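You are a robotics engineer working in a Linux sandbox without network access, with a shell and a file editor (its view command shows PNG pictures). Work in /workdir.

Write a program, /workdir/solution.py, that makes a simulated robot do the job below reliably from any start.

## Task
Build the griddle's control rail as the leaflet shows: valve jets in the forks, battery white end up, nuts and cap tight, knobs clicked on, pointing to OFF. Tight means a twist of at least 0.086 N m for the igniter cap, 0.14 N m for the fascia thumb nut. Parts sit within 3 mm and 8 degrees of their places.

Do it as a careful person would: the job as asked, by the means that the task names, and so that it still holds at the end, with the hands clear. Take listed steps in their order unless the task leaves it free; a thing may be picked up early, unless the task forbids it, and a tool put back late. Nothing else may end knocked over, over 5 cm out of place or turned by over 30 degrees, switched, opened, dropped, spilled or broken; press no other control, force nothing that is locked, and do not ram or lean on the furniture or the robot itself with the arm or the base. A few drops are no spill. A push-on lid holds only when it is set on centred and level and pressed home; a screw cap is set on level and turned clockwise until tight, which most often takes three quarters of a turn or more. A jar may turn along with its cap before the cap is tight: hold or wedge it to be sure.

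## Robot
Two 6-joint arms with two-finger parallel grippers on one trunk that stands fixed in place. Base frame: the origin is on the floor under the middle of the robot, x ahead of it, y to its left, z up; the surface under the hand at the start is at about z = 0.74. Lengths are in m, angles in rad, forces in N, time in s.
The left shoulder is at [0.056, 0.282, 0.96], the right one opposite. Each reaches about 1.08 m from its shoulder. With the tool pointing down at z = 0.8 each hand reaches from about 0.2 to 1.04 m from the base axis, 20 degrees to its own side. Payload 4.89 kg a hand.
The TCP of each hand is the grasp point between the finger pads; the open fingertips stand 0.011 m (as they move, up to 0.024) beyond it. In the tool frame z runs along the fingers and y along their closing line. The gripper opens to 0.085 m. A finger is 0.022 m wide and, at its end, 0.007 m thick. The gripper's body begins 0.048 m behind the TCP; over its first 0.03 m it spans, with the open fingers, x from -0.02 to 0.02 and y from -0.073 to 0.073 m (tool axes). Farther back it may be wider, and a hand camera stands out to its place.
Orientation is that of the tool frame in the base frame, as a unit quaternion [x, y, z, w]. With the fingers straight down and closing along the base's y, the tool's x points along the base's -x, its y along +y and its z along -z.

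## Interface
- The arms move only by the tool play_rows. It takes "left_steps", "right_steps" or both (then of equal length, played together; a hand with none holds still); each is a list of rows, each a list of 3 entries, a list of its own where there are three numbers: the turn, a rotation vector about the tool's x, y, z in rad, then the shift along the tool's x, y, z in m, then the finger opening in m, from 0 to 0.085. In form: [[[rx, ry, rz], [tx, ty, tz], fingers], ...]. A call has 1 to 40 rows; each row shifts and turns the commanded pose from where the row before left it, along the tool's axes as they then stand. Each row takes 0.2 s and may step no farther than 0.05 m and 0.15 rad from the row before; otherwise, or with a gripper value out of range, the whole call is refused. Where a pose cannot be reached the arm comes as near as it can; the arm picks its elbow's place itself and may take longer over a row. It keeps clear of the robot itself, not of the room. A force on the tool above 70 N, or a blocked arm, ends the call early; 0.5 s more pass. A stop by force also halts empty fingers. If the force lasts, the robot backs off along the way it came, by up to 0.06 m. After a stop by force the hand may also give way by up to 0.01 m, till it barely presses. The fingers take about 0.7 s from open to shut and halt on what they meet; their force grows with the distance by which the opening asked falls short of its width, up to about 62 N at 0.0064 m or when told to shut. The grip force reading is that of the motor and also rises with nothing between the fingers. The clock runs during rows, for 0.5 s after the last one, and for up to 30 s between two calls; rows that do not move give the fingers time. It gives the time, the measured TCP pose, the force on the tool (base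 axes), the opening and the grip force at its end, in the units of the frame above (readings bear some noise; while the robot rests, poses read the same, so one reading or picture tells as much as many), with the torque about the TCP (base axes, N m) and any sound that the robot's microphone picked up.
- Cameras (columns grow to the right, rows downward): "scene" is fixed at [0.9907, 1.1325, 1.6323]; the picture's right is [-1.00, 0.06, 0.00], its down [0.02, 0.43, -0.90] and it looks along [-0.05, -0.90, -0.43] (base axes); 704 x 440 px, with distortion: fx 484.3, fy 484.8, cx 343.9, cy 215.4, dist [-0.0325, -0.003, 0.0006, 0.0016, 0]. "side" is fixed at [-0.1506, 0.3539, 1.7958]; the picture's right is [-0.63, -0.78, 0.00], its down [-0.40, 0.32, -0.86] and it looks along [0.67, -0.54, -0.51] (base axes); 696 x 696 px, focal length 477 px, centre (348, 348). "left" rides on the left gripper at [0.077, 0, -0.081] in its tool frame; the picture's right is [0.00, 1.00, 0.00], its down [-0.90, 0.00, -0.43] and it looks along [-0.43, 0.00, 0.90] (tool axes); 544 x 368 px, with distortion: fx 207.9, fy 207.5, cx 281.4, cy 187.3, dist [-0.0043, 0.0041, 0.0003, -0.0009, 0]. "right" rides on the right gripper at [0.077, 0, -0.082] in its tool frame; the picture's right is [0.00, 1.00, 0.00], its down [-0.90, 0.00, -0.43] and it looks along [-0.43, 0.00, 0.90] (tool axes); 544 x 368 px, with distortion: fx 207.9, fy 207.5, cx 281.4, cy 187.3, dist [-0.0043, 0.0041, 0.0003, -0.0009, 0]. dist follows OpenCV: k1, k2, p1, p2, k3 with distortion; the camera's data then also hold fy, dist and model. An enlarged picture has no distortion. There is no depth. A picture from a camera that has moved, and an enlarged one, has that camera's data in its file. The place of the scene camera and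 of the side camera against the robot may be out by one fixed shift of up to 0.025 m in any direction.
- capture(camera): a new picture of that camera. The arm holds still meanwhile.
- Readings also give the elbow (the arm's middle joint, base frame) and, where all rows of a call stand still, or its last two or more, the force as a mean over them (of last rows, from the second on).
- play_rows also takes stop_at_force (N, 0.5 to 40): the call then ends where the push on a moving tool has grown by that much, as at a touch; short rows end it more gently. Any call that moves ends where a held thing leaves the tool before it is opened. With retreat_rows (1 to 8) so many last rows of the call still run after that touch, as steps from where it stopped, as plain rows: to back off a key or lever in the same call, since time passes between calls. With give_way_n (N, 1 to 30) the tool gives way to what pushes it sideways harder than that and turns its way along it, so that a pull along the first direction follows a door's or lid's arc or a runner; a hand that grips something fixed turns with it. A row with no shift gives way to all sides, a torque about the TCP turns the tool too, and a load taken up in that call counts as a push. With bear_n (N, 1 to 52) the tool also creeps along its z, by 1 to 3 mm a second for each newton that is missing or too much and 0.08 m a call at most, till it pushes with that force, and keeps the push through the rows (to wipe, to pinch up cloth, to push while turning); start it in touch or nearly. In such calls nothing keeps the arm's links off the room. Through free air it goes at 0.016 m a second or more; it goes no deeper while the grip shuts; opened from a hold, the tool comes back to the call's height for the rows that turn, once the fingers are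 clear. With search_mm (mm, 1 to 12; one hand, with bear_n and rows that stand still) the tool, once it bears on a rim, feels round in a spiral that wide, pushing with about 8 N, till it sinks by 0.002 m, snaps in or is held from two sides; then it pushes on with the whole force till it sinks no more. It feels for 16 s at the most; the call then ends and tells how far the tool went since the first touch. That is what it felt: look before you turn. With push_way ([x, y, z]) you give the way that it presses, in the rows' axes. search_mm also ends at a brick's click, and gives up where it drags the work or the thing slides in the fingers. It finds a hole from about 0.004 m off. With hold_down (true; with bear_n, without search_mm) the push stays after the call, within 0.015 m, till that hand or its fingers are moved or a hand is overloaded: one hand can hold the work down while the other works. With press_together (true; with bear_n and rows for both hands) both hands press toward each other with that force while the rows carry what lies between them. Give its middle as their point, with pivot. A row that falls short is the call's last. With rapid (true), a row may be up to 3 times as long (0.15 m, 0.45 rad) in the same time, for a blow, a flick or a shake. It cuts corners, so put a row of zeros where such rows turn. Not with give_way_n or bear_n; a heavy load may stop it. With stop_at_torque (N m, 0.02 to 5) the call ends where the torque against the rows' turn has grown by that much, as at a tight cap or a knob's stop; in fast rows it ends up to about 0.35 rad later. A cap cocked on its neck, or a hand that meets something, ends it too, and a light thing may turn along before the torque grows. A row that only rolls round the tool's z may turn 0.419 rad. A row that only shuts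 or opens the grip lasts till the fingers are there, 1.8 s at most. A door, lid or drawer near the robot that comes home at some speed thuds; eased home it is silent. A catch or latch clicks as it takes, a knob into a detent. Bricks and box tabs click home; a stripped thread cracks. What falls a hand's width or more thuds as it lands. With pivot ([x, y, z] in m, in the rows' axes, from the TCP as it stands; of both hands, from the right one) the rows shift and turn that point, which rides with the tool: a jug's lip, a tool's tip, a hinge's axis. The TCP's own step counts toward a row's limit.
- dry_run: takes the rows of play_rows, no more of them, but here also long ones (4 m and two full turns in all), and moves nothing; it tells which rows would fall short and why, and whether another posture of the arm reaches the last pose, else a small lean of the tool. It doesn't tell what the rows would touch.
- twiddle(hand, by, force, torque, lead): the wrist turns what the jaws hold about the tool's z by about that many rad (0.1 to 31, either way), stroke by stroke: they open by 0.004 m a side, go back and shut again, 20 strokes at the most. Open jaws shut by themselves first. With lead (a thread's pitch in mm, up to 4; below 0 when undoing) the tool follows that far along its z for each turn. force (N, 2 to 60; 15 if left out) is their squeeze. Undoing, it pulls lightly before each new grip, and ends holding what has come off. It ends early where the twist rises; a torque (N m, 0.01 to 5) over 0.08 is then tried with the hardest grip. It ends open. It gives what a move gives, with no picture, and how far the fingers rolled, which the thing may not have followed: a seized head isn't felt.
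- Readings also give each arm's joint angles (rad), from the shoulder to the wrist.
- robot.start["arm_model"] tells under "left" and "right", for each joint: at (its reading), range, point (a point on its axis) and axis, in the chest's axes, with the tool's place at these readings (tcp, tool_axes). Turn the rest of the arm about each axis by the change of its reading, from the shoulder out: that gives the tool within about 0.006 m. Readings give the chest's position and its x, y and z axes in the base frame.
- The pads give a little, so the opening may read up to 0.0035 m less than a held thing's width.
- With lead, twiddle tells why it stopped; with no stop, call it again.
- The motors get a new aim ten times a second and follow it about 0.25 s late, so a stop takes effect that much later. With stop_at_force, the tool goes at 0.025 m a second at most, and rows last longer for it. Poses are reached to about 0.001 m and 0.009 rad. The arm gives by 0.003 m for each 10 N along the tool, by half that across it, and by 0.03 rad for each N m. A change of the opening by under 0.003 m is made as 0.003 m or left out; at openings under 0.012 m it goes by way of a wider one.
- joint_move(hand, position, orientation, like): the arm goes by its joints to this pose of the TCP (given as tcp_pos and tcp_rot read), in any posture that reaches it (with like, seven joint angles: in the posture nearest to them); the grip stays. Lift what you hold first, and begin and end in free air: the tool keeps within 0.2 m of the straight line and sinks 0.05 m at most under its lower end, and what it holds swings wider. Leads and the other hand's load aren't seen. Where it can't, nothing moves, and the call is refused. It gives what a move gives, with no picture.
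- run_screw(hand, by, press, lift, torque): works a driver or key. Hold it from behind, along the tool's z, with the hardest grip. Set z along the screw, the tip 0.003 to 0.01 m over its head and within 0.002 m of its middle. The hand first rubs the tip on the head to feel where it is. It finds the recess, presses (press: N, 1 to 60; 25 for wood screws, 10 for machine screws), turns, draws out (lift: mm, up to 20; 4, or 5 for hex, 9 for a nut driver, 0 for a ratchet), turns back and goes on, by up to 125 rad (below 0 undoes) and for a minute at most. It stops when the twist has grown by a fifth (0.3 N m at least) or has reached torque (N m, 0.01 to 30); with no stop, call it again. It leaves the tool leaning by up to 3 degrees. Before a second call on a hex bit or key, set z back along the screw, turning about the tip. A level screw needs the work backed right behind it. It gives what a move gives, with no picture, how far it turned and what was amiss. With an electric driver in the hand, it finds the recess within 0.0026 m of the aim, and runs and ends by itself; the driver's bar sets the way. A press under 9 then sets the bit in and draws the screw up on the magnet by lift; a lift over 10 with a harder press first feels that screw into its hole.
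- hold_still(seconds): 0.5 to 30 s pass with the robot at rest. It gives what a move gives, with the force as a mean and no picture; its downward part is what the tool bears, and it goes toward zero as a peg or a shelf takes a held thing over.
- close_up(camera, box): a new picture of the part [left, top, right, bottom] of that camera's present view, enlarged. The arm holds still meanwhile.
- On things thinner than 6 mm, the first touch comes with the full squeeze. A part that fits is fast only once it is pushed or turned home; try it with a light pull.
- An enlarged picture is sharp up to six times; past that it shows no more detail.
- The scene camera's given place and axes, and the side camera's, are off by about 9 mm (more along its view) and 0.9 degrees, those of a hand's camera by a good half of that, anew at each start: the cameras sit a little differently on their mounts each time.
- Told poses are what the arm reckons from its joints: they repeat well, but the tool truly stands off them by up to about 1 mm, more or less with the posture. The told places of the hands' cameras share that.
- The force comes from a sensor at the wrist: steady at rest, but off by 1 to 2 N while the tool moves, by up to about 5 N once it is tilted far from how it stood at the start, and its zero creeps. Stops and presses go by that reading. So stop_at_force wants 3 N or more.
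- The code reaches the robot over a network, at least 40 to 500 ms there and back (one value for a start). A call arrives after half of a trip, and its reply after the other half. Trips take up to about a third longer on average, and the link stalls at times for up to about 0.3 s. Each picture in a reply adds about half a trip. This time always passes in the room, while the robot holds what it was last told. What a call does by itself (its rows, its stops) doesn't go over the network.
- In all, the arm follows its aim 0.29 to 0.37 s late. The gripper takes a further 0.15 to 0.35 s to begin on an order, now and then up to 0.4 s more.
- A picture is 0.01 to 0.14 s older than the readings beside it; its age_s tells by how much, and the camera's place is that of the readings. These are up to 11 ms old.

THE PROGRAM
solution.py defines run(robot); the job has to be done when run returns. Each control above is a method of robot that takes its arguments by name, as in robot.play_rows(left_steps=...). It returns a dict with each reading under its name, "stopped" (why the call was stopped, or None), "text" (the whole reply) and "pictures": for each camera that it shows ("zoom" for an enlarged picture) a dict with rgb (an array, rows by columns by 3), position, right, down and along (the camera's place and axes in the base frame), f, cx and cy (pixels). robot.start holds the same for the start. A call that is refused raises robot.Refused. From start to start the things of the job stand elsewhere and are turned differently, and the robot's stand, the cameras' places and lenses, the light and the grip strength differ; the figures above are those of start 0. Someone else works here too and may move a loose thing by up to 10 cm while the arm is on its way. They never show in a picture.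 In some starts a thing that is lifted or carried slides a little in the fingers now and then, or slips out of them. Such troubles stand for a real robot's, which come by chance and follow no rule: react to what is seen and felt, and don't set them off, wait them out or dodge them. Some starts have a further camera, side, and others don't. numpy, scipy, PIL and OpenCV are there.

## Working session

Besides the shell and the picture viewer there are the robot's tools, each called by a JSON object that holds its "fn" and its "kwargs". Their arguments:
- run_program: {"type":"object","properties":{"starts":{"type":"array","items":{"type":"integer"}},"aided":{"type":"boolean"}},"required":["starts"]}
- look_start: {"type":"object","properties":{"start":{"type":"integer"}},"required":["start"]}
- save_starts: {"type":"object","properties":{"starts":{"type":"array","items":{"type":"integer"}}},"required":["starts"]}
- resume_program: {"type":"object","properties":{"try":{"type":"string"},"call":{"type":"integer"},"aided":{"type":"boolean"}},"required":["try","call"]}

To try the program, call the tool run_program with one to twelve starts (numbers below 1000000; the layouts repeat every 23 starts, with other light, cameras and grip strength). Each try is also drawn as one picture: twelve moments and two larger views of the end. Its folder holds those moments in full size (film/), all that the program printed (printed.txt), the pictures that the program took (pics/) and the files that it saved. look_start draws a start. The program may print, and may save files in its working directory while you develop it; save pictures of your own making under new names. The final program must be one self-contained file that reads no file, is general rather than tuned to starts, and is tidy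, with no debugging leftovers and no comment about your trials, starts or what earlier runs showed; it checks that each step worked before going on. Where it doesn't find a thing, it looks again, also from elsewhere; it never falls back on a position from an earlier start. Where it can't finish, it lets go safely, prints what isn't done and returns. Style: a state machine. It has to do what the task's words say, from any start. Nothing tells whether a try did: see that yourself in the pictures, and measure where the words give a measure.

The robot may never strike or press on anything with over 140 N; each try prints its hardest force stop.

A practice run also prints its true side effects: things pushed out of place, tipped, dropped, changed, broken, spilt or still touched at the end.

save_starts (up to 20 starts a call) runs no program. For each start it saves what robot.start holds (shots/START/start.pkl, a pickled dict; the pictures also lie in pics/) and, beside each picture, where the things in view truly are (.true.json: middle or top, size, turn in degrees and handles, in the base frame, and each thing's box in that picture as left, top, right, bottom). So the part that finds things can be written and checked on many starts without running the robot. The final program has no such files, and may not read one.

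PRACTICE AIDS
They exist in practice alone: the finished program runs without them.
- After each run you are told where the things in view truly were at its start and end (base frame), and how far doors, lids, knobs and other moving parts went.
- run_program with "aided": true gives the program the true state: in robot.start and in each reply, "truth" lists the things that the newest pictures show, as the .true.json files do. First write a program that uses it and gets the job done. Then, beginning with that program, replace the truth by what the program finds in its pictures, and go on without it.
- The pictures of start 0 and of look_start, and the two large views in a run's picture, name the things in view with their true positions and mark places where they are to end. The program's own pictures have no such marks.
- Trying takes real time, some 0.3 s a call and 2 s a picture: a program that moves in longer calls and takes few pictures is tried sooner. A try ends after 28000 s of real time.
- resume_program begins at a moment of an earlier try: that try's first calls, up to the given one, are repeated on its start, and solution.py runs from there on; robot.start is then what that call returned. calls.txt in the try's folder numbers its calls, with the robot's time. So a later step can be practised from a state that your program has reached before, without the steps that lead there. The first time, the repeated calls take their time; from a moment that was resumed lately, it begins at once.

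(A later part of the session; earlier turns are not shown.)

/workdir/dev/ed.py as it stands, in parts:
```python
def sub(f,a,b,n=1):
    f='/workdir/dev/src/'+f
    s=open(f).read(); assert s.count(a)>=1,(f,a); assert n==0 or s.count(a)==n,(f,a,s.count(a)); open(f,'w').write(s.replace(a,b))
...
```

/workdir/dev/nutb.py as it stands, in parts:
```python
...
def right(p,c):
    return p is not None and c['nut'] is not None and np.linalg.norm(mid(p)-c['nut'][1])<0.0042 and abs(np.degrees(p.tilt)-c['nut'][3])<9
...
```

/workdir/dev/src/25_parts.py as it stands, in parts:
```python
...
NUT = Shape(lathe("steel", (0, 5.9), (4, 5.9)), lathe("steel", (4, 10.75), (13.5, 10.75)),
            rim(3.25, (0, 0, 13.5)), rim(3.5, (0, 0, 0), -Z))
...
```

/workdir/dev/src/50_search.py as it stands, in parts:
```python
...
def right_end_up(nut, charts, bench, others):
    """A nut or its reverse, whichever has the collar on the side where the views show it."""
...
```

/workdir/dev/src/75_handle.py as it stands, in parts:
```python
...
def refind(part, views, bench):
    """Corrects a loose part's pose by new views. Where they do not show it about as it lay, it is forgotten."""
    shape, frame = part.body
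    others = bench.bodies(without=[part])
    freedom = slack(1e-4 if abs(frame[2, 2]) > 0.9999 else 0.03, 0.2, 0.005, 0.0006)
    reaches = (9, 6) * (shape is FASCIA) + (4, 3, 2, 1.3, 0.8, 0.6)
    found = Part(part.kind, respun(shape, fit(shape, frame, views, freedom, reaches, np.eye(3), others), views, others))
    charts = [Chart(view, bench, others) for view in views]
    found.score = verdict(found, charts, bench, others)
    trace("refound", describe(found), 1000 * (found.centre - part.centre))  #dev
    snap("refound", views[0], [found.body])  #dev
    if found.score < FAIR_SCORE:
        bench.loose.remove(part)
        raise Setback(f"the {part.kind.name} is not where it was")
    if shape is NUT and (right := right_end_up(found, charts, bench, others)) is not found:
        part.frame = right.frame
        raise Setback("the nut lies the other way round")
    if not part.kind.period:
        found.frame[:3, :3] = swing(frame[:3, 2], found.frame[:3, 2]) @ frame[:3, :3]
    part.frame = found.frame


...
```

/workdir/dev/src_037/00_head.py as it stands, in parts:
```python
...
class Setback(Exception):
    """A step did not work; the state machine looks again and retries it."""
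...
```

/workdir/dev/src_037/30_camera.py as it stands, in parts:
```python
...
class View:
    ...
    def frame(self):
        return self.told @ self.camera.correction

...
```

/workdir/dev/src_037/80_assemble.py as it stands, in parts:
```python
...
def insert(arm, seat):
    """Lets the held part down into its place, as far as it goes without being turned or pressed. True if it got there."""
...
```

```bash
cd /workdir/dev; python3 - <<'E'
import sys; sys.path.insert(0,'/workdir/dev')
from ed import sub
sub('75_handle.py', """    if shape is NUT and (right := right_end_up(found, charts, bench, others)) is not found:
        part.frame = right.frame
        raise Setback("the nut lies the other way round")
""", """    if shape is NUT and frame[2, 2] > 0.7 and (right := right_end_up(found, charts, bench, others)) is not found:
        part.frame = right.frame
        raise Setback("the nut stands on its head")
""")
E
cp -r src src_038; ./build.sh dev/exp/none.py; cat src/65_crew.py src/70_plan.py
```

```text
2911 solution.py

# --------------------------------------------------------------------------
# Both arms together: moving about and looking round
# --------------------------------------------------------------------------

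TABLE_LEVEL = 0.74
HIGH_LEVEL = TABLE_LEVEL + 0.24
SURVEY_BOX = (0.2, 0.0, 0.83, 0.63)
SURVEY_STATIONS = (0.44, 0.18, -0.12, -0.37, -0.62)
SURVEY_SHIFTS = ((0, 0), (0.03, 0.11), (-0.05, -0.09))
# Distance, heading, slant and lean of the views from which a camera is measured against the rail.
GAUGING_VIEWS = ((0.26, 0, 0.1, 0), (0.16, 0, 0.5, 0), (0.16, 1.5, 0.5, 0), (0.16, -1.5, 0.5, 0),
                 (0.16, -2.4, 0.5, 0), (0.17, -0.9, 0.9, 0.5), (0.17, 0, 1.0, 0.6))


class Crew:
    """The two arms. One works while the other waits out of its way."""

    def __init__(self, robot):
        self.arms = [Arm(robot, hand) for hand in HANDS]
        self.bench = None
        self.surveys = 0

    def other(self, arm):
        return self.arms[arm is self.arms[0]]

    def nearer(self, point):
        return self.arms[int(point[1] < 0)]

    def park(self, arm):
        place = pose(TOOL_DOWN, (0.48, 0.6 * arm.side, 1.05))
        if gap(arm.tool, place) > 0.01:
            arm.go_over(place, HIGH_LEVEL)

    def travel(self, arm, target, alone=True):
        """Moves to the target at the lowest level at which the way is clear."""
        if alone:
            self.park(self.other(arm))
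        room = Room(self.bench)
        for level in np.arange(min(arm.aim[2, 3], target[2, 3]), HIGH_LEVEL + 0.1, 0.02):
            start = arm.raised(arm.aim, level)
            rows = arm.sweep(start, arm.raised(target, level))
            if all(room.passes(arm, blend(a, b, share), 0.014 if a is not start and b is not rows[-1] else 0.006)
                   for share in (0.5, 0.25, 0.75) for a, b in zip([start] + rows, rows)):
                return arm.go_over(target, level)
        raise Setback("there is no clear way for the " + arm.hand + " hand")

    def play_both(self, paths, **options):
        """Runs both hands through their poses together."""
        left, right = (arm.rows(path) for arm, path in zip(self.arms, paths))
        reply = self.arms[0].robot.play_rows(**left, **right, **options)
        for arm in self.arms:
            arm.resync(reply)
        if reply["stopped"]:
            raise Setback("the hands were stopped: " + reply["stopped"])

    def survey(self):
        """Pictures of the whole bench from above, each time from somewhat different places."""
        dx, dy = SURVEY_SHIFTS[self.surveys % len(SURVEY_SHIFTS)]
        self.surveys += 1
        views = []
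        for y in SURVEY_STATIONS:
            arm = self.arms[int(y < 0)]
            tool = arm.camera.tool_for(np.array([0.8 + dx, y + dy, TABLE_LEVEL]), 0.39, -arm.side * np.pi / 2, 0)
            tool[:3, 3] = arm.kinematics.drawn_in(tool[:3, 3], tool[:3, 2])[0]
            arm.opening = WIDE_OPEN
            self.park(self.other(arm))
            arm.go_over(tool, HIGH_LEVEL)
            views.append(arm.look(box=np.round(np.tile(arm.camera.size, 2) * SURVEY_BOX).astype(int).tolist()))
        return views

    def gauge(self, arm, board, rail, survey):
        """Measures a hand's camera against its end of the rail. Returns where that hand finds the board and that end."""
        end, views = (0, 0.16 * arm.side, 0), []
        point = carry(rail, end) + 0.048 * Z
        self.park(self.other(arm))
        for distance, heading, slant, lean in GAUGING_VIEWS:
            tool = arm.raised(arm.camera.tool_for(point, distance, heading * arm.side, slant, lean), rail[2, 3] + 0.13)
            tool[:3, 3] = arm.kinematics.drawn_in(tool[:3, 3], tool[:3, 2])[0]
            if arm.kinematics.reaches(tool):
                arm.go_over(tool, rail[2, 3] + 0.13)
                views.append(arm.look(ball(point, 0.054)))
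        board, rail = measure_camera(board, rail, views + [view for view in survey if view.camera is arm.camera])
        supports = [edge_support(RAIL, rail, [view]) for view in views]
        trace("gauge", arm.hand, rail[:3, 3], board[:3, 3], np.round(supports, 2), arm.camera.correction[:3, 3])  #dev
        if np.mean(supports) < 0.55 or min(supports) < 0.42:
            raise Setback("the rail was not seen clearly")
        return board, carry(rail, end)

    def find_bench(self, views):
        """Finds the board and the rail in a survey, and measures both cameras."""
        board = find_board(views, TABLE_LEVEL)
        for arm in self.arms:
            arm.camera.correction = np.eye(4)
            balance(arm.camera, views, board)
        board, rail = calibrate(board, board, views, (16, 12, 9, 6, 4, 3))
        trace("rough", edge_support(RAIL, rail, views))  #dev
        if edge_support(RAIL, rail, views) < 0.4:
            board, rail = calibrate(board, find_bar(views, board), views, (16, 12, 9, 6, 4, 3))
        (board, right), (other, left) = (self.gauge(arm, board, rail, views) for arm in reversed(self.arms))
        if abs(left[2] - right[2]) > 4 * MM:
            raise Setback("the hands do not agree on the rail's height")
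        rail = pose(turn(Z, angle_about(Z, Y, left - right)), (left + right) / 2)
        self.bench = Bench(flattened(blend(board, other, 0.5), rail[2, 3]), rail, views)

    def viewpoints(self, arm, point):
        """Poses from which a hand's camera has a clear view of a point, the handiest first."""
        room = Room(self.bench)
        for lean, (heading, slant) in itertools.product((0, 0.3, 0.6), (
                (0, 0.35), (-1.3, 0.6), (1.3, 0.6), (0, 0), (-0.6, 0.6), (0.6, 0.6), (-2.3, 0.5), (2.3, 0.5))):
            tool = arm.camera.tool_for(point, 0.21, heading * arm.side, slant + 0.7 * lean, lean)
            tool = shifted(tool, max(0.0, self.bench.level + 0.115 - tool[2, 3]) * Z)
            if room.passes(arm, tool, 0.016) and room.shows(arm, tool, point):
                yield tool

    def close_views(self, point, radius, count=2, arm=None):
        """Close views of a place from directions well apart, as they are taken."""
        arm, sights = arm or self.nearer(point), []
        arm.opening = WIDE_OPEN
        for tool in self.viewpoints(arm, point):
            sight = point - carry(tool, arm.camera.mount[:3, 3])
            if all(angle_between(sight, other) > 0.45 for other in sights):
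                sights.append(sight)
                self.travel(arm, tool)
                yield arm.look(ball(point, radius))
                if len(sights) == count:
                    return

    def inspect(self, seed, arm=None):
        """Looks closely at a seed, and adds the parts that clearly are there. Returns a doubtful one, or None."""
        bench = self.bench
        charts = [Chart(view, bench, bench.bodies()) for view in self.close_views(seed.point, 0.058, arm=arm)]
        seeds = [seed] if charts else []
        while seeds:
            part = identify(list(filter(bench.missing, seeds[0].kinds)), seeds[0].point, charts, bench, bench.bodies())
            trace("inspect", seeds[0].point, [k.name for k in seeds[0].kinds], describe(part))  #dev
            if part is None or part.score < GOOD_SCORE:
                return part
            bench.loose.append(part)
            for chart in charts:
                chart.explain(bench.bodies())
            seeds = [other for other in charts[0].seeds()
                     if other.promise > 0.5 and np.linalg.norm(other.point - seed.point) < 0.035]
        return None

    def take_stock(self, views, thorough):
        """Drops the parts that are no longer where they were, and looks for all that are missing."""
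        bench = self.bench
        charts = [Chart(view, bench, bench.bodies(without=bench.loose)) for view in views]
        bench.loose = [part for part in bench.loose if still_there(part, charts, bench)]
        if bench.missing(KINDS["fascia"]):
            bench.loose += filter(None, [find_fascia(views, bench, (0.006,) + (0.05, 0.09) * thorough, bench.bodies())])
        tried, doubtful, last = [], [], self.arms[1].tool[:3, 3]
        while True:
            for chart in charts:
                chart.explain(bench.bodies())
            seeds = [seed for chart in charts for seed in chart.seeds()
                     if seed.promise > (0.1 if thorough else 0.22) and any(map(bench.missing, seed.kinds))
                     and all(np.linalg.norm(seed.point - point) > 0.012 for point in tried)]
            if not seeds:
                break
            seed = max(seeds, key=lambda seed: (
                (seed.promise + (seed.promise > 0.45)) * (1 if bench.missing(seed.kinds[0]) else 0.3)
                + 0.3 * (self.nearer(seed.point) is self.nearer(last)) - np.linalg.norm(seed.point - last) / 2))
            last = seed.point
            tried.append(last)
            doubtful += filter(None, [self.inspect(seed)])
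        if bench.fitted or thorough:
            self.search_deck()
        if thorough:
            bench.admit(doubtful)

    def search_deck(self):
        """Looks along the top of what is built for missing parts that have fallen onto it."""
        bench = self.bench
        for y in np.linspace(-0.192, 0.192, 9):
            if kinds := [kind for kind in KINDS.values() if kind.telltales and bench.missing(kind)]:
                self.inspect(Seed(carry(bench.rail, (0, y, bench.deck[1] - bench.level + 0.012)), kinds, 1))

# --------------------------------------------------------------------------
# Planning how a part gets from where it lies to its place
# --------------------------------------------------------------------------

MARGINS = (4 * MM, 2.5 * MM, 1.2 * MM)
STEEPEST = np.radians(62)
HOVER, EASY_REACH = 22 * MM, 0.89


@dataclass
class Move:
    """One pick and one put: to the part's place, or to a spot from which that is easier."""
    arm: Arm
    part: Part
    grip: Grip
    target: np.ndarray
    margin: float
    final: bool


def lean_of(tool):
    return angle_between(tool[:3, 2], -Z)


def strain(arm, tool):
    """How awkward a pose is: leaning, the wrist rolled far, the camera turned away from the robot."""
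    return lean_of(tool) + 0.1 * abs(arm.kinematics.roll(tool)) + 0.1 * tool[0, 0]


class Planner:
    """Plans the next move of one part. With another part given, it only gets out of that one's way."""

    def __init__(self, crew, part, in_way_of=None, ignored=()):
        self.crew, self.part, self.kind, self.in_way_of = crew, part, part.kind, in_way_of
        self.room = Room(crew.bench, without=[part, *ignored])
        self.seats = crew.bench.open_seats(part.kind)

    @functools.cache
    def put(self, arm, seat, grip):
        """The easiest of a seat's equal poses at which the arm can put the part with that grip, or None."""
        targets = [self.seats[seat] @ pose(turn(Z, angle)) for angle in spins(self.kind)]
        targets = [target for target in targets if arm.kinematics.reaches(
            target @ grip.tool, shifted(target @ grip.tool, (self.kind.entry + HOVER) * Z))]
        for target in sorted(targets, key=lambda target: strain(arm, target @ grip.tool)):
            if self.room.admits(arm, shifted(target @ grip.tool, self.kind.drop * Z), grip.width, MARGINS[-1]):
                return target
        return None

    def placers(self):
        """The arms that can put the part in a seat."""
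        return [arm for arm in self.crew.arms if any(self.put(arm, seat, grip) is not None
                for seat in range(len(self.seats)) for grip in fitting_grips(self.kind))]

    def remoteness(self, point):
        return min((np.linalg.norm((point - arm.kinematics.base)[:2]) for arm in self.placers), default=0)

    def direct(self, frame, margin):
        """The move from that pose straight to a seat, or None."""
        side = frame[1, 3]
        takes = {arm: sorted((grip for grip in fitting_grips(self.kind) if lean_of(frame @ grip.tool) < STEEPEST
                              and arm.kinematics.reaches(frame @ grip.tool)),
                             key=lambda grip: strain(arm, frame @ grip.tool) - 100 * grip.bearing)
                 for arm in self.placers}
        admitted = functools.cache(lambda arm, grip: self.room.admits(arm, frame @ grip.tool, grip.width, margin))
        for seat in sorted(range(len(self.seats)), key=lambda seat: -abs(self.seats[seat][1, 3] - side)):
            for arm in sorted(takes, key=lambda arm: -arm.side * (side + self.seats[seat][1, 3])):
                for grip in takes[arm]:
                    if self.put(arm, seat, grip) is not None and admitted(arm, grip):
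                        return Move(arm, self.part, grip, self.put(arm, seat, grip), margin, True)
        return None

    def rest(self, grip, tilt):
        """The pose in which the held part is set down at a tilt, before any turn about the vertical."""
        across = grip.tool[:3, 1]
        side = np.cross(across, Z)
        side *= -1 if side @ grip.tool[:3, 2] > 0 else 1
        up = np.sin(tilt) * side + np.cos(tilt) * Z
        rest = pose(np.array([np.cross(across, up), across, up]) if tilt else None)
        return shifted(rest, -self.kind.shape.lowest(rest) * Z)

    def firm_grips(self, arm, frame, margin, tilt):
        """Grips that the arm can take at that pose, with the rest that each leads to; the best first, one of a sort."""
        grips, tools = all_grips(self.kind)
        ways = tools[:, :3, 2]
        now = np.arccos(np.clip(-ways @ frame[2, :3], -1, 1))
        then = np.arccos(np.clip(np.hypot(ways[:, 0], ways[:, 1]) * np.sin(tilt) - ways[:, 2] * np.cos(tilt), -1, 1))
        askew = np.abs(tools[:, :3, 1] @ frame[2, :3])
        usable = (np.maximum(now, then) < STEEPEST) & (askew < 0.5)
        costs = (np.maximum(now, then) + 0.2 * (now + then) + (askew > 0.3)
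                 - 60 * np.minimum([grip.bearing for grip in grips], 0.012))
        sorts = set()
        for index in np.flatnonzero(usable)[np.argsort(costs[usable], kind="stable")]:
            grip = grips[index]
            sort = tuple(np.round(grip.tool[:3, ::2], 1).ravel())
            if sort not in sorts and self.room.admits(arm, frame @ grip.tool, grip.width, margin):
                rest = self.rest(grip, tilt)
                lacking = 2 * MM - gripper_shape(grip.width).lowest(rest @ grip.tool)
                if lacking < (3 * MM if self.kind.name == "nut" else 0):
                    sorts.add(sort)
                    yield grip, shifted(rest, max(lacking, 0) * Z)

    def set_downs(self, arm, grip, rest):
        """Poses on free spots at which the held part can be set down, a few to a spot and turned well apart."""
        held = self.part.frame @ grip.tool
        rest = shifted(rest, -carry(rest, self.kind.shape.centre) * [1, 1, 0])
        for spot in self.spots:
            frames = {yaw: pose(turn(Z, yaw), spot) @ rest for yaw in np.arange(0, 6.28, np.pi / 6)}
            costs = {yaw: strain(arm, frame @ grip.tool) + 0.1 * np.linalg.norm(turn_between(held, frame @ grip.tool))
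                     for yaw, frame in frames.items() if arm.kinematics.reaches(frame @ grip.tool)}
            taken = []
            for yaw in sorted(costs, key=costs.get):
                if (all(abs(wrap(yaw - other)) > 1.4 for other in taken) and self.room.holds(self.kind.shape, frames[yaw])
                        and self.room.admits(arm, frames[yaw] @ grip.tool, grip.width, MARGINS[0])):
                    taken.append(yaw)
                    yield frames[yaw]

    def spots(self):
        """Free spots, well apart; first the roomy ones on the way to a seat, in easy reach and far from the table's edge."""
        spots, free = self.room.spots()
        radius = self.kind.shape.radius
        usable = (free > 0.4 * radius + 0.012) & (self.in_way_of.distances(spots) > 0.1 if self.in_way_of else True)
        spots, cramped = spots[usable], np.maximum(radius + 0.012 - free[usable], 0)
        costs = (np.linalg.norm(spots - self.part.centre, axis=1)
                 + np.min([np.linalg.norm(spots - seat[:3, 3], axis=1) for seat in self.seats], axis=0)
                 + 25 * cramped + 0.1 * ~self.crew.bench.on_board(spots, -0.035)
                 + [self.remoteness(spot) > EASY_REACH for spot in spots])
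        chosen = []
        for spot in spots[np.argsort(costs)]:
            if all(np.linalg.norm(spot - other) > 0.024 for other in chosen):
                chosen.append(spot)
        return chosen

    def staged(self, margin, tilt, wanted, tries):
        """The move to a spot at which the part, let go at that tilt, comes to rest in a way that is wanted."""
        for arm in sorted(self.crew.arms, key=lambda arm: -arm.side * self.part.centre[1]):
            for grip, rest in itertools.islice(self.firm_grips(arm, self.part.frame, margin, tilt), 4):
                for target in itertools.islice(self.set_downs(arm, grip, rest), tries):
                    if wanted(righted(self.kind.shape, target)):
                        return Move(arm, self.part, grip, target, margin, False)
        return None

    def can_stand_up(self, frame):
        """Whether the part, if it lay at about that pose, could be stood up in one move."""
        return all(any(next(self.firm_grips(arm, shifted(frame, offset), MARGINS[0], tilt), None)
                       for tilt in self.kind.standing for arm in self.crew.arms)
                   for offset in (0.008 * (X + Y), -0.008 * (X + Y)))

    def rescued(self, margin):
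        """The move that takes the part, just as it lies, to a spot with more room round it."""
        shape, frame = self.part.body
        takes = ((arm, grip) for grip in makeshift_grips(self.part) for arm in self.crew.arms
                 if self.room.admits(arm, frame @ grip.tool, grip.width, margin))
        for arm, grip in itertools.islice(takes, 4):
            lowest = min(shape.lowest(frame), gripper_shape(grip.width).lowest(frame @ grip.tool) - 2 * MM)
            for target in itertools.islice(self.set_downs(arm, grip, shifted(frame, -lowest * Z)), 100):
                if gap(target, frame) > 0.04 and self.room.off_things(shape, target, 0.045) >= 0.045:
                    return Move(arm, self.part, grip, target, margin, False)
        return None

    def options(self):
        """Moves, or None where there is no such move, from the best sort to the worst."""
        part = self.part
        if not self.in_way_of:
            yield from (self.direct(part.frame, margin) for margin in MARGINS)
        if self.kind.name == "fascia":
            yield plan_haul(self)
            return
        ways = list(itertools.product(MARGINS, self.kind.standing))
        yield from (self.staged(*way, lambda frame: self.direct(frame, MARGINS[0]), 18) for way in ways)
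        if part.tilt > 0.1 or self.in_way_of:
            yield from (self.staged(*way, lambda frame: True, 1) for way in ways)
        if part.tilt > 1.2:
            yield from (self.staged(margin, self.kind.lying, self.can_stand_up, 16) for margin in MARGINS)
        yield from (self.rescued(margin) for margin in MARGINS)

    def next_move(self):
        return next(filter(None, self.options()), None)


def plan_step(crew, kind):
    """The next move for any loose part of a kind; where all are hemmed in, one that takes a neighbour away."""
    bench = crew.bench
    parts = sorted((part for part in bench.loose if part.kind is kind), key=lambda part: (part.tilt > 0.1, -part.score))
    for part in parts:
        if move := Planner(crew, part).next_move():
            return move
    for part in parts:
        distances = {other: part.distances(other.centre[None])[0] for other in bench.loose
                     if other is not part and other.kind.name != "fascia"}
        near = sorted((other for other in distances if distances[other] < (0.2 if kind.name == "fascia" else 0.08)),
                      key=distances.get)
        for count, other in enumerate(near, 1):
            if Planner(crew, part, ignored=near[:count]).next_move():
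                if move := Planner(crew, other, in_way_of=part).next_move():
                    return move
    bench.shunned.clear()
    bench.loose = [other for other in bench.loose if all(part.distances(other.centre[None])[0] > 0.04 for part in parts)]
    raise Setback(f"there is no way to take a {kind.name}" if parts else f"no loose {kind.name} is known")
```

{"fn": "run_program", "kwargs": {"starts": [117,141,143,152,160,145,150,137], "aided": true}}

```text
start 117: the program ran to its end; ended at 1328 s after 462 calls; force stops 0; side effects: none; picture: runs/038_start117/film.png
truly, at the start (base frame, m): gas valve middle [0.894, 0.22, 0.783], turned 30.0 degrees; gas valve middle [0.711, 0.277, 0.783], turned -176.0 degrees; gas valve middle [0.693, 0.104, 0.783], turned -55.0 degrees; gas valve middle [0.774, 0.275, 0.783], turned 21.0 degrees; igniter barrel middle [0.712, -0.026, 0.778], turned 55.0 degrees; igniter battery middle [0.708, -0.1, 0.777], turned 168.0 degrees; control fascia middle [0.925, -0.115, 0.757], turned -90.0 degrees; burner knob middle [0.662, -0.521, 0.765], turned -147.0 degrees; burner knob middle [0.703, -0.331, 0.765], turned -41.0 degrees; burner knob middle [0.876, -0.508, 0.765], turned -52.0 degrees; burner knob middle [0.919, -0.447, 0.765], turned 166.0 degrees; igniter cap middle [0.606, -0.162, 0.754], turned 72.0 degrees; fascia thumb nut middle [0.626, -0.086, 0.747], turned 157.0 degrees; fascia thumb nut middle [0.664, -0.011, 0.759], turned 77.0 degrees; gas rail middle [0.795, -0.102, 0.798], turned -90.0 degrees
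truly, at the end (base frame, m): gas valve middle [0.811, -0.035, 0.823], turned -90.0 degrees; gas valve middle [0.81, -0.194, 0.823], turned -90.0 degrees; gas valve middle [0.811, -0.259, 0.823], turned -89.0 degrees; gas valve middle [0.81, 0.031, 0.823], turned -90.0 degrees; igniter barrel middle [0.795, -0.115, 0.818], turned -2.0 degrees; igniter battery middle [0.795, -0.115, 0.829], turned 164.0 degrees; control fascia middle [0.796, -0.114, 0.824], turned -90.0 degrees; burner knob middle [0.796, -0.035, 0.846], turned -90.0 degrees; burner knob middle [0.796, -0.194, 0.846], turned -89.0 degrees; burner knob middle [0.796, 0.031, 0.846], turned -90.0 degrees; burner knob middle [0.796, -0.259, 0.846], turned -90.0 degrees; igniter cap middle [0.795, -0.115, 0.848], turned 34.0 degrees; fascia thumb nut middle [0.796, -0.31, 0.837], turned 134.0 degrees; fascia thumb nut middle [0.795, 0.08, 0.837], turned 73.0 degrees
line_up: the valve slipped from the fingers
The control rail is built.

start 141: the program ran to its end; ended at 1347 s after 514 calls; force stops 0; side effects: none; picture: runs/038_start141/film.png
truly, at the start (base frame, m): gas valve middle [0.663, 0.076, 0.783], turned 102.0 degrees; gas valve middle [0.927, 0.276, 0.783], turned 121.0 degrees; gas valve middle [0.658, 0.382, 0.783], turned 136.0 degrees; gas valve middle [0.813, 0.291, 0.767], turned 68.0 degrees; igniter barrel middle [0.655, 0.305, 0.778], turned -13.0 degrees; igniter battery middle [0.617, -0.027, 0.765], turned -152.0 degrees; control fascia middle [0.925, -0.015, 0.757], turned -90.0 degrees; burner knob middle [0.606, -0.292, 0.753], turned -108.0 degrees; burner knob middle [0.774, -0.468, 0.753], turned 156.0 degrees; burner knob middle [0.869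, -0.33, 0.765], turned 99.0 degrees; burner knob middle [0.755, -0.292, 0.765], turned 135.0 degrees; igniter cap middle [0.599, -0.113, 0.754], turned 24.0 degrees; fascia thumb nut middle [0.636, 0.018, 0.75], turned -92.0 degrees; fascia thumb nut middle [0.657, -0.195, 0.759], turned 117.0 degrees; gas rail middle [0.795, -0.002, 0.798], turned -90.0 degrees; griddle board middle [0.81, -0.015, 0.753], turned -90.0 degrees
truly, at the end (base frame, m): gas valve middle [0.811, -0.161, 0.823], turned -90.0 degrees; gas valve middle [0.81, -0.096, 0.823], turned -91.0 degrees; gas valve middle [0.811, 0.065, 0.823], turned -90.0 degrees; gas valve middle [0.81, 0.129, 0.823], turned -90.0 degrees; igniter barrel middle [0.795, -0.015, 0.818], turned -2.0 degrees; igniter battery middle [0.795, -0.015, 0.829], turned -152.0 degrees; control fascia middle [0.795, -0.016, 0.824], turned -90.0 degrees; burner knob middle [0.796, 0.129, 0.846], turned -90.0 degrees; burner knob middle [0.796, -0.16, 0.846], turned -89.0 degrees; burner knob middle [0.796, 0.064, 0.846], turned -91.0 degrees; burner knob middle [0.796, -0.095, 0.846], turned -89.0 degrees; igniter cap middle [0.795, -0.015, 0.848], turned -107.0 degrees; fascia thumb nut middle [0.795, -0.21, 0.837], turned -46.0 degrees; fascia thumb nut middle [0.795, 0.18, 0.837], turned 130.0 degrees
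The control rail is built.

start 143: the program ran to its end; ended at 1483 s after 492 calls; force stops 0; side effects: none; picture: runs/038_start143/film.png
truly, at the start (base frame, m): gas valve middle [0.867, 0.33, 0.783], turned -144.0 degrees; gas valve middle [0.787, 0.327, 0.783], turned -76.0 degrees; gas valve middle [0.799, 0.423, 0.783], turned 154.0 degrees; gas valve middle [0.696, 0.154, 0.783], turned 75.0 degrees; igniter barrel middle [0.68, 0.243, 0.778], turned 150.0 degrees; igniter battery middle [0.635, -0.082, 0.765], turned -55.0 degrees; control fascia middle [0.902, 0.073, 0.757], turned 92.0 degrees; burner knob middle [0.617, -0.25, 0.753], turned 176.0 degrees; burner knob middle [0.72, -0.396, 0.76], turned -35.0 degrees; burner knob middle [0.753, -0.298, 0.765], turned -106.0 degrees; burner knob middle [0.839, -0.337, 0.765], turned 47.0 degrees; igniter cap middle [0.679, -0.089, 0.766], turned -41.0 degrees; fascia thumb nut middle [0.626, 0.006, 0.751], turned 92.0 degrees; fascia thumb nut middle [0.69, -0.15, 0.759], turned -90.0 degrees; gas rail middle [0.795, 0.048, 0.798], turned -90.0 degrees; griddle board middle [0.81, 0.035, 0.753], turned -90.0 degrees
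truly, at the end (base frame, m): gas valve middle [0.81, 0.115, 0.823], turned -89.0 degrees; gas valve middle [0.81, -0.045, 0.823], turned -90.0 degrees; gas valve middle [0.81, 0.18, 0.823], turned -90.0 degrees; gas valve middle [0.81, -0.11, 0.823], turned -89.0 degrees; igniter barrel middle [0.795, 0.035, 0.818], turned 88.0 degrees; igniter battery middle [0.796, 0.035, 0.829], turned -65.0 degrees; control fascia middle [0.796, 0.034, 0.824], turned -90.0 degrees; burner knob middle [0.796, 0.18, 0.846], turned -89.0 degrees; burner knob middle [0.796, 0.115, 0.846], turned -91.0 degrees; burner knob middle [0.796, -0.045, 0.846], turned -89.0 degrees; burner knob middle [0.796, -0.11, 0.846], turned -91.0 degrees; igniter cap middle [0.795, 0.035, 0.848], turned -74.0 degrees; fascia thumb nut middle [0.795, -0.16, 0.837], turned 168.0 degrees; fascia thumb nut middle [0.795, 0.23, 0.837], turned -83.0 degrees
look_round: the rail was not seen clearly
The control rail is built.

start 152: the program ran to its end; ended at 1661 s after 547 calls; force stops 0; side effects: none; picture: runs/038_start152/film.png
truly, at the start (base frame, m): gas valve middle [0.927, 0.351, 0.783], turned -158.0 degrees; gas valve middle [0.81, 0.441, 0.783], turned 138.0 degrees; gas valve middle [0.862, 0.36, 0.783], turned 115.0 degrees; gas valve middle [0.691, 0.252, 0.783], turned -37.0 degrees; igniter barrel middle [0.655, 0.416, 0.778], turned 35.0 degrees; igniter battery middle [0.612, 0.005, 0.765], turned -6.0 degrees; control fascia middle [0.929, 0.013, 0.757], turned 84.0 degrees; burner knob middle [0.749, -0.42, 0.755], turned -158.0 degrees; burner knob middle [0.665, -0.254, 0.765], turned -20.0 degrees; burner knob middle [0.896, -0.357, 0.765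], turned 98.0 degrees; burner knob middle [0.941, -0.244, 0.765], turned 46.0 degrees; igniter cap middle [0.626, -0.038, 0.754], turned -90.0 degrees; fascia thumb nut middle [0.637, 0.024, 0.751], turned -90.0 degrees; fascia thumb nut middle [0.69, -0.15, 0.759], turned -90.0 degrees
truly, at the end (base frame, m): gas valve middle [0.81, 0.179, 0.823], turned -90.0 degrees; gas valve middle [0.811, -0.045, 0.823], turned -90.0 degrees; gas valve middle [0.811, 0.115, 0.823], turned -90.0 degrees; gas valve middle [0.811, -0.11, 0.823], turned -90.0 degrees; igniter barrel middle [0.796, 0.035, 0.818], turned -2.0 degrees; igniter battery middle [0.795, 0.034, 0.829], turned -8.0 degrees; control fascia middle [0.795, 0.034, 0.824], turned -90.0 degrees; burner knob middle [0.796, 0.115, 0.846], turned -91.0 degrees; burner knob middle [0.796, 0.179, 0.846], turned -90.0 degrees; burner knob middle [0.796, -0.045, 0.846], turned -90.0 degrees; burner knob middle [0.796, -0.11, 0.846], turned -90.0 degrees; igniter cap middle [0.796, 0.035, 0.848], turned -4.0 degrees; fascia thumb nut middle [0.796, -0.16, 0.837], turned 97.0 degrees; fascia thumb nut middle [0.795, 0.23, 0.837], turned -83.0 degrees
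pick: the fingers met something on the way to the nut
The control rail is built.

start 160: the program ran to its end; ended at 1508 s after 581 calls; force stops 0; side effects: none; picture: runs/038_start160/film.png
truly, at the start (base frame, m): gas valve middle [0.922, 0.302, 0.783], turned 144.0 degrees; gas valve middle [0.7, 0.36, 0.783], turned 5.0 degrees; gas valve middle [0.944, 0.401, 0.783], turned 73.0 degrees; gas valve middle [0.801, 0.27, 0.783], turned 156.0 degrees; igniter barrel middle [0.733, 0.198, 0.778], turned -69.0 degrees; igniter battery middle [0.705, -0.1, 0.777], turned -156.0 degrees; control fascia middle [0.975, -0.015, 0.757], turned -90.0 degrees; burner knob middle [0.749, -0.448, 0.759], turned -6.0 degrees; burner knob middle [0.881, -0.445, 0.76], turned 115.0 degrees; burner knob middle [0.941, -0.312, 0.765], turned -143.0 degrees; burner knob middle [0.937, -0.405, 0.765], turned 176.0 degrees; igniter cap middle [0.637, -0.021, 0.754], turned 35.0 degrees; fascia thumb nut middle [0.687, 0.04, 0.751], turned 90.0 degrees; fascia thumb nut middle [0.762, -0.216, 0.759], turned 100.0 degrees; gas rail middle [0.845, -0.002, 0.798], turned -90.0 degrees; griddle board middle [0.86, -0.015, 0.753], turned -90.0 degrees
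truly, at the end (base frame, m): gas valve middle [0.86, 0.13, 0.823], turned -90.0 degrees; gas valve middle [0.859, -0.095, 0.823], turned -90.0 degrees; gas valve middle [0.859, -0.16, 0.823], turned -90.0 degrees; gas valve middle [0.86, 0.065, 0.823], turned -90.0 degrees; igniter barrel middle [0.845, -0.015, 0.818], turned -92.0 degrees; igniter battery middle [0.845, -0.015, 0.829], turned -154.0 degrees; control fascia middle [0.844, -0.015, 0.824], turned -90.0 degrees; burner knob middle [0.845, 0.065, 0.846], turned -91.0 degrees; burner knob middle [0.845, 0.13, 0.846], turned -89.0 degrees; burner knob middle [0.845, -0.095, 0.846], turned -89.0 degrees; burner knob middle [0.845, -0.16, 0.846], turned -89.0 degrees; igniter cap middle [0.845, -0.015, 0.848], turned 133.0 degrees; fascia thumb nut middle [0.845, 0.18, 0.837], turned -82.0 degrees; fascia thumb nut middle [0.844, -0.21, 0.837], turned 74.0 degrees
truly, parts that move: white spares box lid flap turns from 90 (shut) to 0 (open) degrees: 0 at the start, 0 to 0 on the way, 0 at the end
pick: the fingers met something on the way to the nut
pick: the fingers did not close well on the knob
The control rail is built.

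start 145: the program ran to its end; ended at 1401 s after 499 calls; force stops 0; side effects: none; picture: runs/038_start145/film.png
truly, at the start (base frame, m): gas valve middle [0.722, 0.266, 0.783], turned -127.0 degrees; gas valve middle [0.929, 0.216, 0.783], turned -61.0 degrees; gas valve middle [0.765, 0.17, 0.783], turned -119.0 degrees; gas valve middle [0.674, 0.154, 0.783], turned 110.0 degrees; igniter barrel middle [0.654, 0.039, 0.778], turned 44.0 degrees; igniter battery middle [0.876, -0.074, 0.777], turned -5.0 degrees; control fascia middle [0.925, -0.115, 0.757], turned -90.0 degrees; burner knob middle [0.812, -0.558, 0.753], turned 122.0 degrees; burner knob middle [0.633, -0.407, 0.759], turned -35.0 degrees; burner knob middle [0.9, -0.456, 0.765], turned 0.0 degrees; burner knob middle [0.743, -0.377, 0.765], turned -67.0 degrees; igniter cap middle [0.607, -0.06, 0.754], turned 173.0 degrees; fascia thumb nut middle [0.634, -0.111, 0.749], turned -64.0 degrees; fascia thumb nut middle [0.677, -0.29, 0.759], turned 16.0 degrees
truly, at the end (base frame, m): gas valve middle [0.811, 0.03, 0.823], turned -90.0 degrees; gas valve middle [0.81, -0.035, 0.823], turned -90.0 degrees; gas valve middle [0.81, -0.195, 0.823], turned -90.0 degrees; gas valve middle [0.811, -0.26, 0.823], turned -90.0 degrees; igniter barrel middle [0.796, -0.115, 0.818], turned -2.0 degrees; igniter battery middle [0.795, -0.114, 0.829], turned 1.0 degrees; control fascia middle [0.796, -0.114, 0.824], turned -90.0 degrees; burner knob middle [0.796, 0.03, 0.846], turned -91.0 degrees; burner knob middle [0.796, -0.26, 0.846], turned -90.0 degrees; burner knob middle [0.796, -0.195, 0.846], turned -91.0 degrees; burner knob middle [0.796, -0.035, 0.846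], turned -90.0 degrees; igniter cap middle [0.796, -0.115, 0.848], turned 126.0 degrees; fascia thumb nut middle [0.795, -0.31, 0.837], turned -97.0 degrees; fascia thumb nut middle [0.796, 0.08, 0.837], turned 26.0 degrees
pick: the valve slipped from the fingers
pick: the valve is not where it was
The control rail is built.

start 150: the program ran to its end; ended at 1358 s after 521 calls; force stops 0; side effects: none; picture: runs/038_start150/film.png
truly, at the start (base frame, m): gas valve middle [0.666, 0.307, 0.783], turned 180.0 degrees; gas valve middle [0.668, 0.372, 0.783], turned -176.0 degrees; gas valve middle [0.833, 0.437, 0.783], turned 26.0 degrees; gas valve middle [0.642, 0.236, 0.783], turned 82.0 degrees; igniter barrel middle [0.686, 0.154, 0.778], turned -16.0 degrees; igniter battery middle [0.618, -0.111, 0.747], turned -87.0 degrees; control fascia middle [0.925, 0.035, 0.757], turned -90.0 degrees; burner knob middle [0.608, -0.247, 0.753], turned -38.0 degrees; burner knob middle [0.7, -0.406, 0.753], turned -122.0 degrees; burner knob middle [0.869, -0.253, 0.765], turned 71.0 degrees; burner knob middle [0.817, -0.368, 0.765], turned 25.0 degrees; igniter cap middle [0.593, 0.003, 0.754], turned -162.0 degrees; fascia thumb nut middle [0.634, 0.069, 0.749], turned 5.0 degrees; fascia thumb nut middle [0.69, -0.15, 0.759], turned -90.0 degrees; gas rail middle [0.795, 0.048, 0.798], turned -90.0 degrees; griddle board middle [0.81, 0.035, 0.753], turned -90.0 degrees
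truly, at the end (base frame, m): gas valve middle [0.81, -0.046, 0.823], turned -90.0 degrees; gas valve middle [0.81, 0.114, 0.823], turned -91.0 degrees; gas valve middle [0.81, 0.179, 0.823], turned -90.0 degrees; gas valve middle [0.809, -0.11, 0.823], turned -89.0 degrees; igniter barrel middle [0.795, 0.035, 0.818], turned -2.0 degrees; igniter battery middle [0.795, 0.034, 0.829], turned 55.0 degrees; control fascia middle [0.795, 0.034, 0.824], turned -90.0 degrees; burner knob middle [0.795, 0.179, 0.846], turned -90.0 degrees; burner knob middle [0.795, -0.111, 0.846], turned -90.0 degrees; burner knob middle [0.795, 0.114, 0.846], turned -90.0 degrees; burner knob middle [0.795, -0.046, 0.846], turned -90.0 degrees; igniter cap middle [0.795, 0.035, 0.848], turned 177.0 degrees; fascia thumb nut middle [0.795, -0.161, 0.837], turned -41.0 degrees; fascia thumb nut middle [0.795, 0.229, 0.837], turned -75.0 degrees
set_down: the nut slipped from the fingers
The control rail is built.

start 137: the program ran to its end; ended at 1529 s after 582 calls; force stops 0; side effects: none; picture: runs/038_start137/film.png
truly, at the start (base frame, m): gas valve middle [0.922, 0.302, 0.783], turned 144.0 degrees; gas valve middle [0.7, 0.36, 0.783], turned 5.0 degrees; gas valve middle [0.944, 0.401, 0.783], turned 73.0 degrees; gas valve middle [0.801, 0.27, 0.783], turned 156.0 degrees; igniter barrel middle [0.733, 0.198, 0.778], turned -69.0 degrees; igniter battery middle [0.705, -0.1, 0.777], turned -156.0 degrees; control fascia middle [0.975, -0.015, 0.757], turned -90.0 degrees; burner knob middle [0.749, -0.448, 0.759], turned -6.0 degrees; burner knob middle [0.881, -0.445, 0.76], turned 115.0 degrees; burner knob middle [0.941, -0.312, 0.765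], turned -143.0 degrees; burner knob middle [0.937, -0.405, 0.765], turned 176.0 degrees; igniter cap middle [0.637, -0.021, 0.754], turned 35.0 degrees; fascia thumb nut middle [0.687, 0.04, 0.751], turned 90.0 degrees; fascia thumb nut middle [0.762, -0.216, 0.759], turned 100.0 degrees
truly, at the end (base frame, m): gas valve middle [0.86, 0.13, 0.823], turned -90.0 degrees; gas valve middle [0.86, -0.095, 0.823], turned -90.0 degrees; gas valve middle [0.861, 0.065, 0.823], turned -90.0 degrees; gas valve middle [0.861, -0.16, 0.823], turned -91.0 degrees; igniter barrel middle [0.845, -0.015, 0.818], turned -92.0 degrees; igniter battery middle [0.845, -0.014, 0.829], turned -154.0 degrees; control fascia middle [0.846, -0.014, 0.824], turned -90.0 degrees; burner knob middle [0.846, 0.13, 0.846], turned -91.0 degrees; burner knob middle [0.846, 0.065, 0.846], turned -89.0 degrees; burner knob middle [0.846, -0.095, 0.846], turned -89.0 degrees; burner knob middle [0.846, -0.16, 0.846], turned -90.0 degrees; igniter cap middle [0.845, -0.015, 0.848], turned -38.0 degrees; fascia thumb nut middle [0.845, 0.18, 0.837], turned -164.0 degrees; fascia thumb nut middle [0.846, -0.21, 0.837], turned 71.0 degrees
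pick: the fingers met something on the way to the nut
set_down: the cap slipped from the fingers
The control rail is built.
```

```bash
cd /workdir/runs; for r in 038_start152 038_start160 038_start137 038_start143; do echo == $r; grep -n -B14 "SETBACK" $r/log.txt | cut -c1-220 | head -48; done
```

```text
== 038_start152
478-[278] truth [('fascia thumb nut', [0.637, 0.024, 0.751], -90.0, 90, [0.737, 0.765]), ('fascia thumb nut', [0.795, 0.23, 0.837], -84.0, 0, [0.83, 0.844]), ('gas rail', [0.795, 0.048, 0.798], -90.0, 0, [0.752, 0.844])]
479-[278] after 0.82 [-0.14 -0.02  0.   -0.42  0.6   0.19]
480-[278] STATE tick_off
481-[278] DONE nut
482-[278] SAVED state7.pk
483-[278] STATE choose
484-[278] MOVE nut [637.6  23.  751.9] yaw -179.7 tilt 90.0 s 0.73 ('left', False, 0.0025) [ 0.6879 -0.0228  0.7638]
485-[278] STATE pick
486-[279]    . 7 l  [676.8  23.  826.7] F [ 0.9 -2.1 -0.4] M [ 0.25  0.15 -0.19] w 0.0297 
487-[280]    * close_up left t=None
488-[280] refound nut [638.   23.6 751.9] yaw -2.7 tilt 89.8 s 0.81 [ 0.4779  0.6269 -0.02  ]
489-[281]    . 2 l  [675.9  23.4 822.7] F [ 0.7 -1.9  0.2] M [ 0.22  0.09 -0.16] w 0.0297 
490-[282]    > 13 l {'stop_at_force': 5} [649.6  24.3 778. ] F [ 1.  -2.3  0.8] M [ 0.31  0.15 -0.2 ] w 0.0297 stopped in row 13 (left hand): the force on the tool changed by as much as was asked
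491-[283]    . 3 l  [678.5  23.7 826.1] F [ 1.  -2.6 -0.7] M [ 0.3   0.18 -0.24] w 0.0297 
492:[283] SETBACK the fingers met something on the way to the nut
== 038_start160
518-[303]    . 2 l  [732.4 114.7 803. ] F [-0.6  2.8 -1.7] M [-0.36  0.03  0.07] w 0.0216 
519-[304]    > 4 l {'stop_at_force': 4} [732.3 114.6 783.8] F [-0.5  2.9 -2. ] M [-0.42  0.03  0.08] w 0.0216 
520-[305]    > 11 l {'stop_at_force': 3} [732.2 114.5 778.9] F [-0.2  2.8 -1.3] M [-0.4   0.04  0.08] w 0.0216 stopped in row 8 (left hand): the force on the tool changed by as much as was asked
521-[306]    . 1 l  [732.2 114.5 778.9] F [-0.5  3.3 -1.7] M [-0.46  0.04  0.09] w 0.0335 
522-[307]    . 4 l  [732.3 171.1 811.5] F [-1.1  2.4 -2. ] M [-0.4  -0.03  0.15] w 0.0335 
523-[307] STATE choose
524-[307] MOVE nut [731.4  97.2 759.1] yaw 89.9 tilt 0.0 s 0.00 ('left', True, 0.004) [0.8439 0.1807 0.8294]
525-[307] STATE pick
526-[308]    . 15 l  [731.7  96.3 844.5] F [ 0.4  0.6 -1.1] M [-0.1   0.07 -0.02] w 0.0335 
527-[309]    * close_up left t=None
528-[309] refound nut [732.   97.4 759.1] yaw 90.4 tilt 0.0 s 0.83 [ 0.5936  0.2594 -0.0116]
529-[310]    . 2 l  [732.5  96.6 839.9] F [ 0.1 -0.2 -0.1] M [ 0.01  0.02 -0.03] w 0.0335 
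530-[311]    > 12 l {'stop_at_force': 5} [732.4  96.6 782.9] F [ 0.6  0.7 -0.1] M [-0.09  0.05 -0.01] w 0.0335 stopped in row 12 (left hand): the force on the tool changed by as much as was asked
531-[312]    . 3 l  [731.6  97.4 845.2] F [ 0.4  0.2 -1.5] M [-0.03  0.05 -0.03] w 0.0335 
532:[312] SETBACK the fingers met something on the way to the nut
--
803-[458] SAVED state11.pk
804-[458] STATE choose
805-[458] MOVE knob [ 936.7 -403.9  765.1] yaw -95.0 tilt 0.0 s 0.75 ('right', True, 0.004) [ 0.8434 -0.1594  0.8334]
806-[458] STATE pick
807-[459]    . 13 r  [ 936.  -402.8  849.7] F [-0.2  0.3  0.1] M [-0.06 -0.02  0.02] w 0.0356 
808-[460]    * close_up right t=None
809-[460] refound knob [ 936.3 -404.3  765.1] yaw -94.5 tilt 0.0 s 0.78 [-0.3984 -0.3612  0.063 ]
810-[461]    . 2 r  [ 935.6 -404.   845.5] F [0.1 0.5 0.3] M [-0.08  0.01  0.03] w 0.0356 
811-[462]    > 13 r {'stop_at_force': 5} [ 935.7 -403.5  785.4] F [0.  0.  0.4] M [-0.02 -0.01  0.02] w 0.0356 
812-[463]    . 2 r  [ 935.7 -403.5  785.6] F [0.  0.1 0.6] M [-0.02  0.    0.02] w 0.0356 
813-[464]    . 1 r  [ 935.7 -403.6  785.5] F [0.1 0.1 0.6] M [-0.02  0.    0.02] w 0.0 
814-[464] shut 0.0241 0.0
815-[465]    . 1 r  [ 935.7 -403.5  785.5] F [0.  0.3 0.6] M [-0.05  0.    0.02] w 0.0348 
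816-[466]    . 3 r  [ 935.5 -403.7  850.1] F [0.2 0.  0. ] M [0.   0.02 0.  ] w 0.0348 
817:[466] SETBACK the fingers did not close well on the knob
== 038_start137
531-[310]    . 2 l  [745.9 114.  804.3] F [ 1.7 -2.7 -0.9] M [ 0.1  0.1 -0.2] w 0.0216 
532-[311]    > 5 l {'stop_at_force': 4} [746.5 114.8 784.1] F [ 1.6 -2.9 -0.7] M [ 0.15  0.09 -0.18] w 0.0216 
533-[312]    > 10 l {'stop_at_force': 3} [746.2 114.7 778.6] F [ 2.1 -3.   0.1] M [ 0.11  0.07 -0.22] w 0.0216 stopped in row 9 (left hand): the force on the tool changed by as much as was asked
534-[313]    . 1 l  [746.2 114.7 778.6] F [ 1.6 -2.9 -0.5] M [ 0.13  0.08 -0.21] w 0.0332 
535-[314]    . 4 l  [746.5 171.  810.9] F [ 1.6 -3.2 -1.2] M [ 0.07  0.05 -0.21] w 0.0332 
536-[314] STATE choose
537-[314] MOVE nut [745.8  97.6 759.7] yaw 89.7 tilt 0.0 s 0.00 ('left', True, 0.004) [0.8467 0.181  0.83  ]
538-[314] STATE pick
539-[315]    . 16 l  [745.5  97.1 845.9] F [1.1 0.7 0.5] M [-0.1   0.16  0.01] w 0.0332 
540-[316]    * close_up left t=None
541-[316] refound nut [746.4  96.  759.7] yaw 89.4 tilt 0.0 s 0.85 [ 0.6524 -1.5573 -0.0304]
542-[317]    . 2 l  [746.7  95.4 840.2] F [0.6 0.2 0.5] M [-0.03  0.09  0.02] w 0.0332 
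543-[318]    > 12 l {'stop_at_force': 5} [746.7  96.  783.2] F [0.5 0.4 1.8] M [-0.06  0.08  0.01] w 0.0332 stopped in row 12 (left hand): the force on the tool changed by as much as was asked
544-[319]    . 3 l  [746.1  95.7 845.2] F [1.1 0.5 0.2] M [-0.07  0.17 -0.02] w 0.0332 
545:[319] SETBACK the fingers met something on the way to the nut
--
680-[387] refound cap [639.1 -20.9 754.7] yaw 13.6 tilt 180.0 s 0.81 [ 1.2503 -0.1537  0.0089]
681-[388]    . 2 r  [694.7 -34.7 816.7] F [ 2.8  0.7 -0.3] M [-0.08  0.3   0.21] w 0.0404 
682-[389]    > 13 r {'stop_at_force': 5} [653.2 -25.2 774.7] F [ 3.   0.8 -0.4] M [-0.08  0.32  0.21] w 0.0404 
683-[390]    . 2 r  [653.2 -25.2 774.7] F [ 3.   0.7 -0.5] M [-0.07  0.33  0.22] w 0.0404 
684-[391]    . 1 r  [653.2 -25.3 774.7] F [ 2.8  0.7 -0.5] M [-0.08  0.32  0.21] w 0.0288 
685-[391] shut 0.029 0.0288
686-[392]    > 7 r {'stop_at_force': 11} [653.  -25.1 803.6] F [ 3.4  0.3 -0.8] M [-0.05  0.4   0.16] w 0.0288 
687-[392] STATE set_down
688-[393]    . 17 r  [734.4 -33.8 811.5] F [ 0.6 -0.5 -1.1] M [0.16 0.06 0.1 ] w 0.0288 
689-[394]    * close_up right t=None
690-[394] hold 0.82 0.85 0.82 [-0.    0.   -0.2   0.46 -0.13  2.08] [ 1.12 -0.09  1.18]
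691-[394] off centre right 0.4538
692-[395]    . 2 r  [734.5 -33.8 808.2] F [ 0.9  0.2 -0.5] M [0.01 0.09 0.13] w 0.0288 
693-[396]    > 4 r {'stop_at_force': 4} [734.5 -33.9 788.2] F [ 0.9 -0.3 -0.6] M [0.08 0.08 0.13] w 0.0 stopped in row 4 (right hand): the held thing left the tool
694:[396] SETBACK the cap slipped from the fingers
== 038_start143
32-[29]    * close_up left t=None
33-[30]    . 4 l  [802.1 202.2 886.5] F [-0.3 -0.5  0. ] M [ 0.06 -0.05  0.01] w 0.0851 
34-[31]    * close_up left t=None
35-[32]    . 12 l  [802.4 201.8 886.3] F [-0.1  0.1 -0.4] M [-0.02 -0.03  0.02] w 0.0851 
36-[33]    * close_up left t=None
37-[34]    . 22 l  [802.3 201.8 886.3] F [-0.1  0.3 -0.2] M [-0.04 -0.03  0.01] w 0.0851 
38-[35]    * close_up left t=None
39-[36]    . 8 l  [802.4 201.9 886.4] F [-0.3  0.4 -0.5] M [-0.05 -0.05  0.01] w 0.0851 
40-[37]    * close_up left t=None
41-[38]    . 12 l  [785.5 222.7 886.7] F [0.  0.2 0.2] M [-0.01 -0.04  0.04] w 0.0851 
42-[39]    * close_up left t=None
43-[40]    . 8 l  [768.6 201.5 886.5] F [-1.6  0.7 -0.7] M [-0.11 -0.27 -0.06] w 0.0851 
44-[41]    * close_up left t=None
45-[41] gauge left [0.7999 0.039  0.7419] [0.8003 0.0404 0.7419] [0.19 0.37 0.22 0.76 0.36 0.48 0.79] [-0.0026 -0.0006  0.0184]
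46:[41] SETBACK the rail was not seen clearly
```

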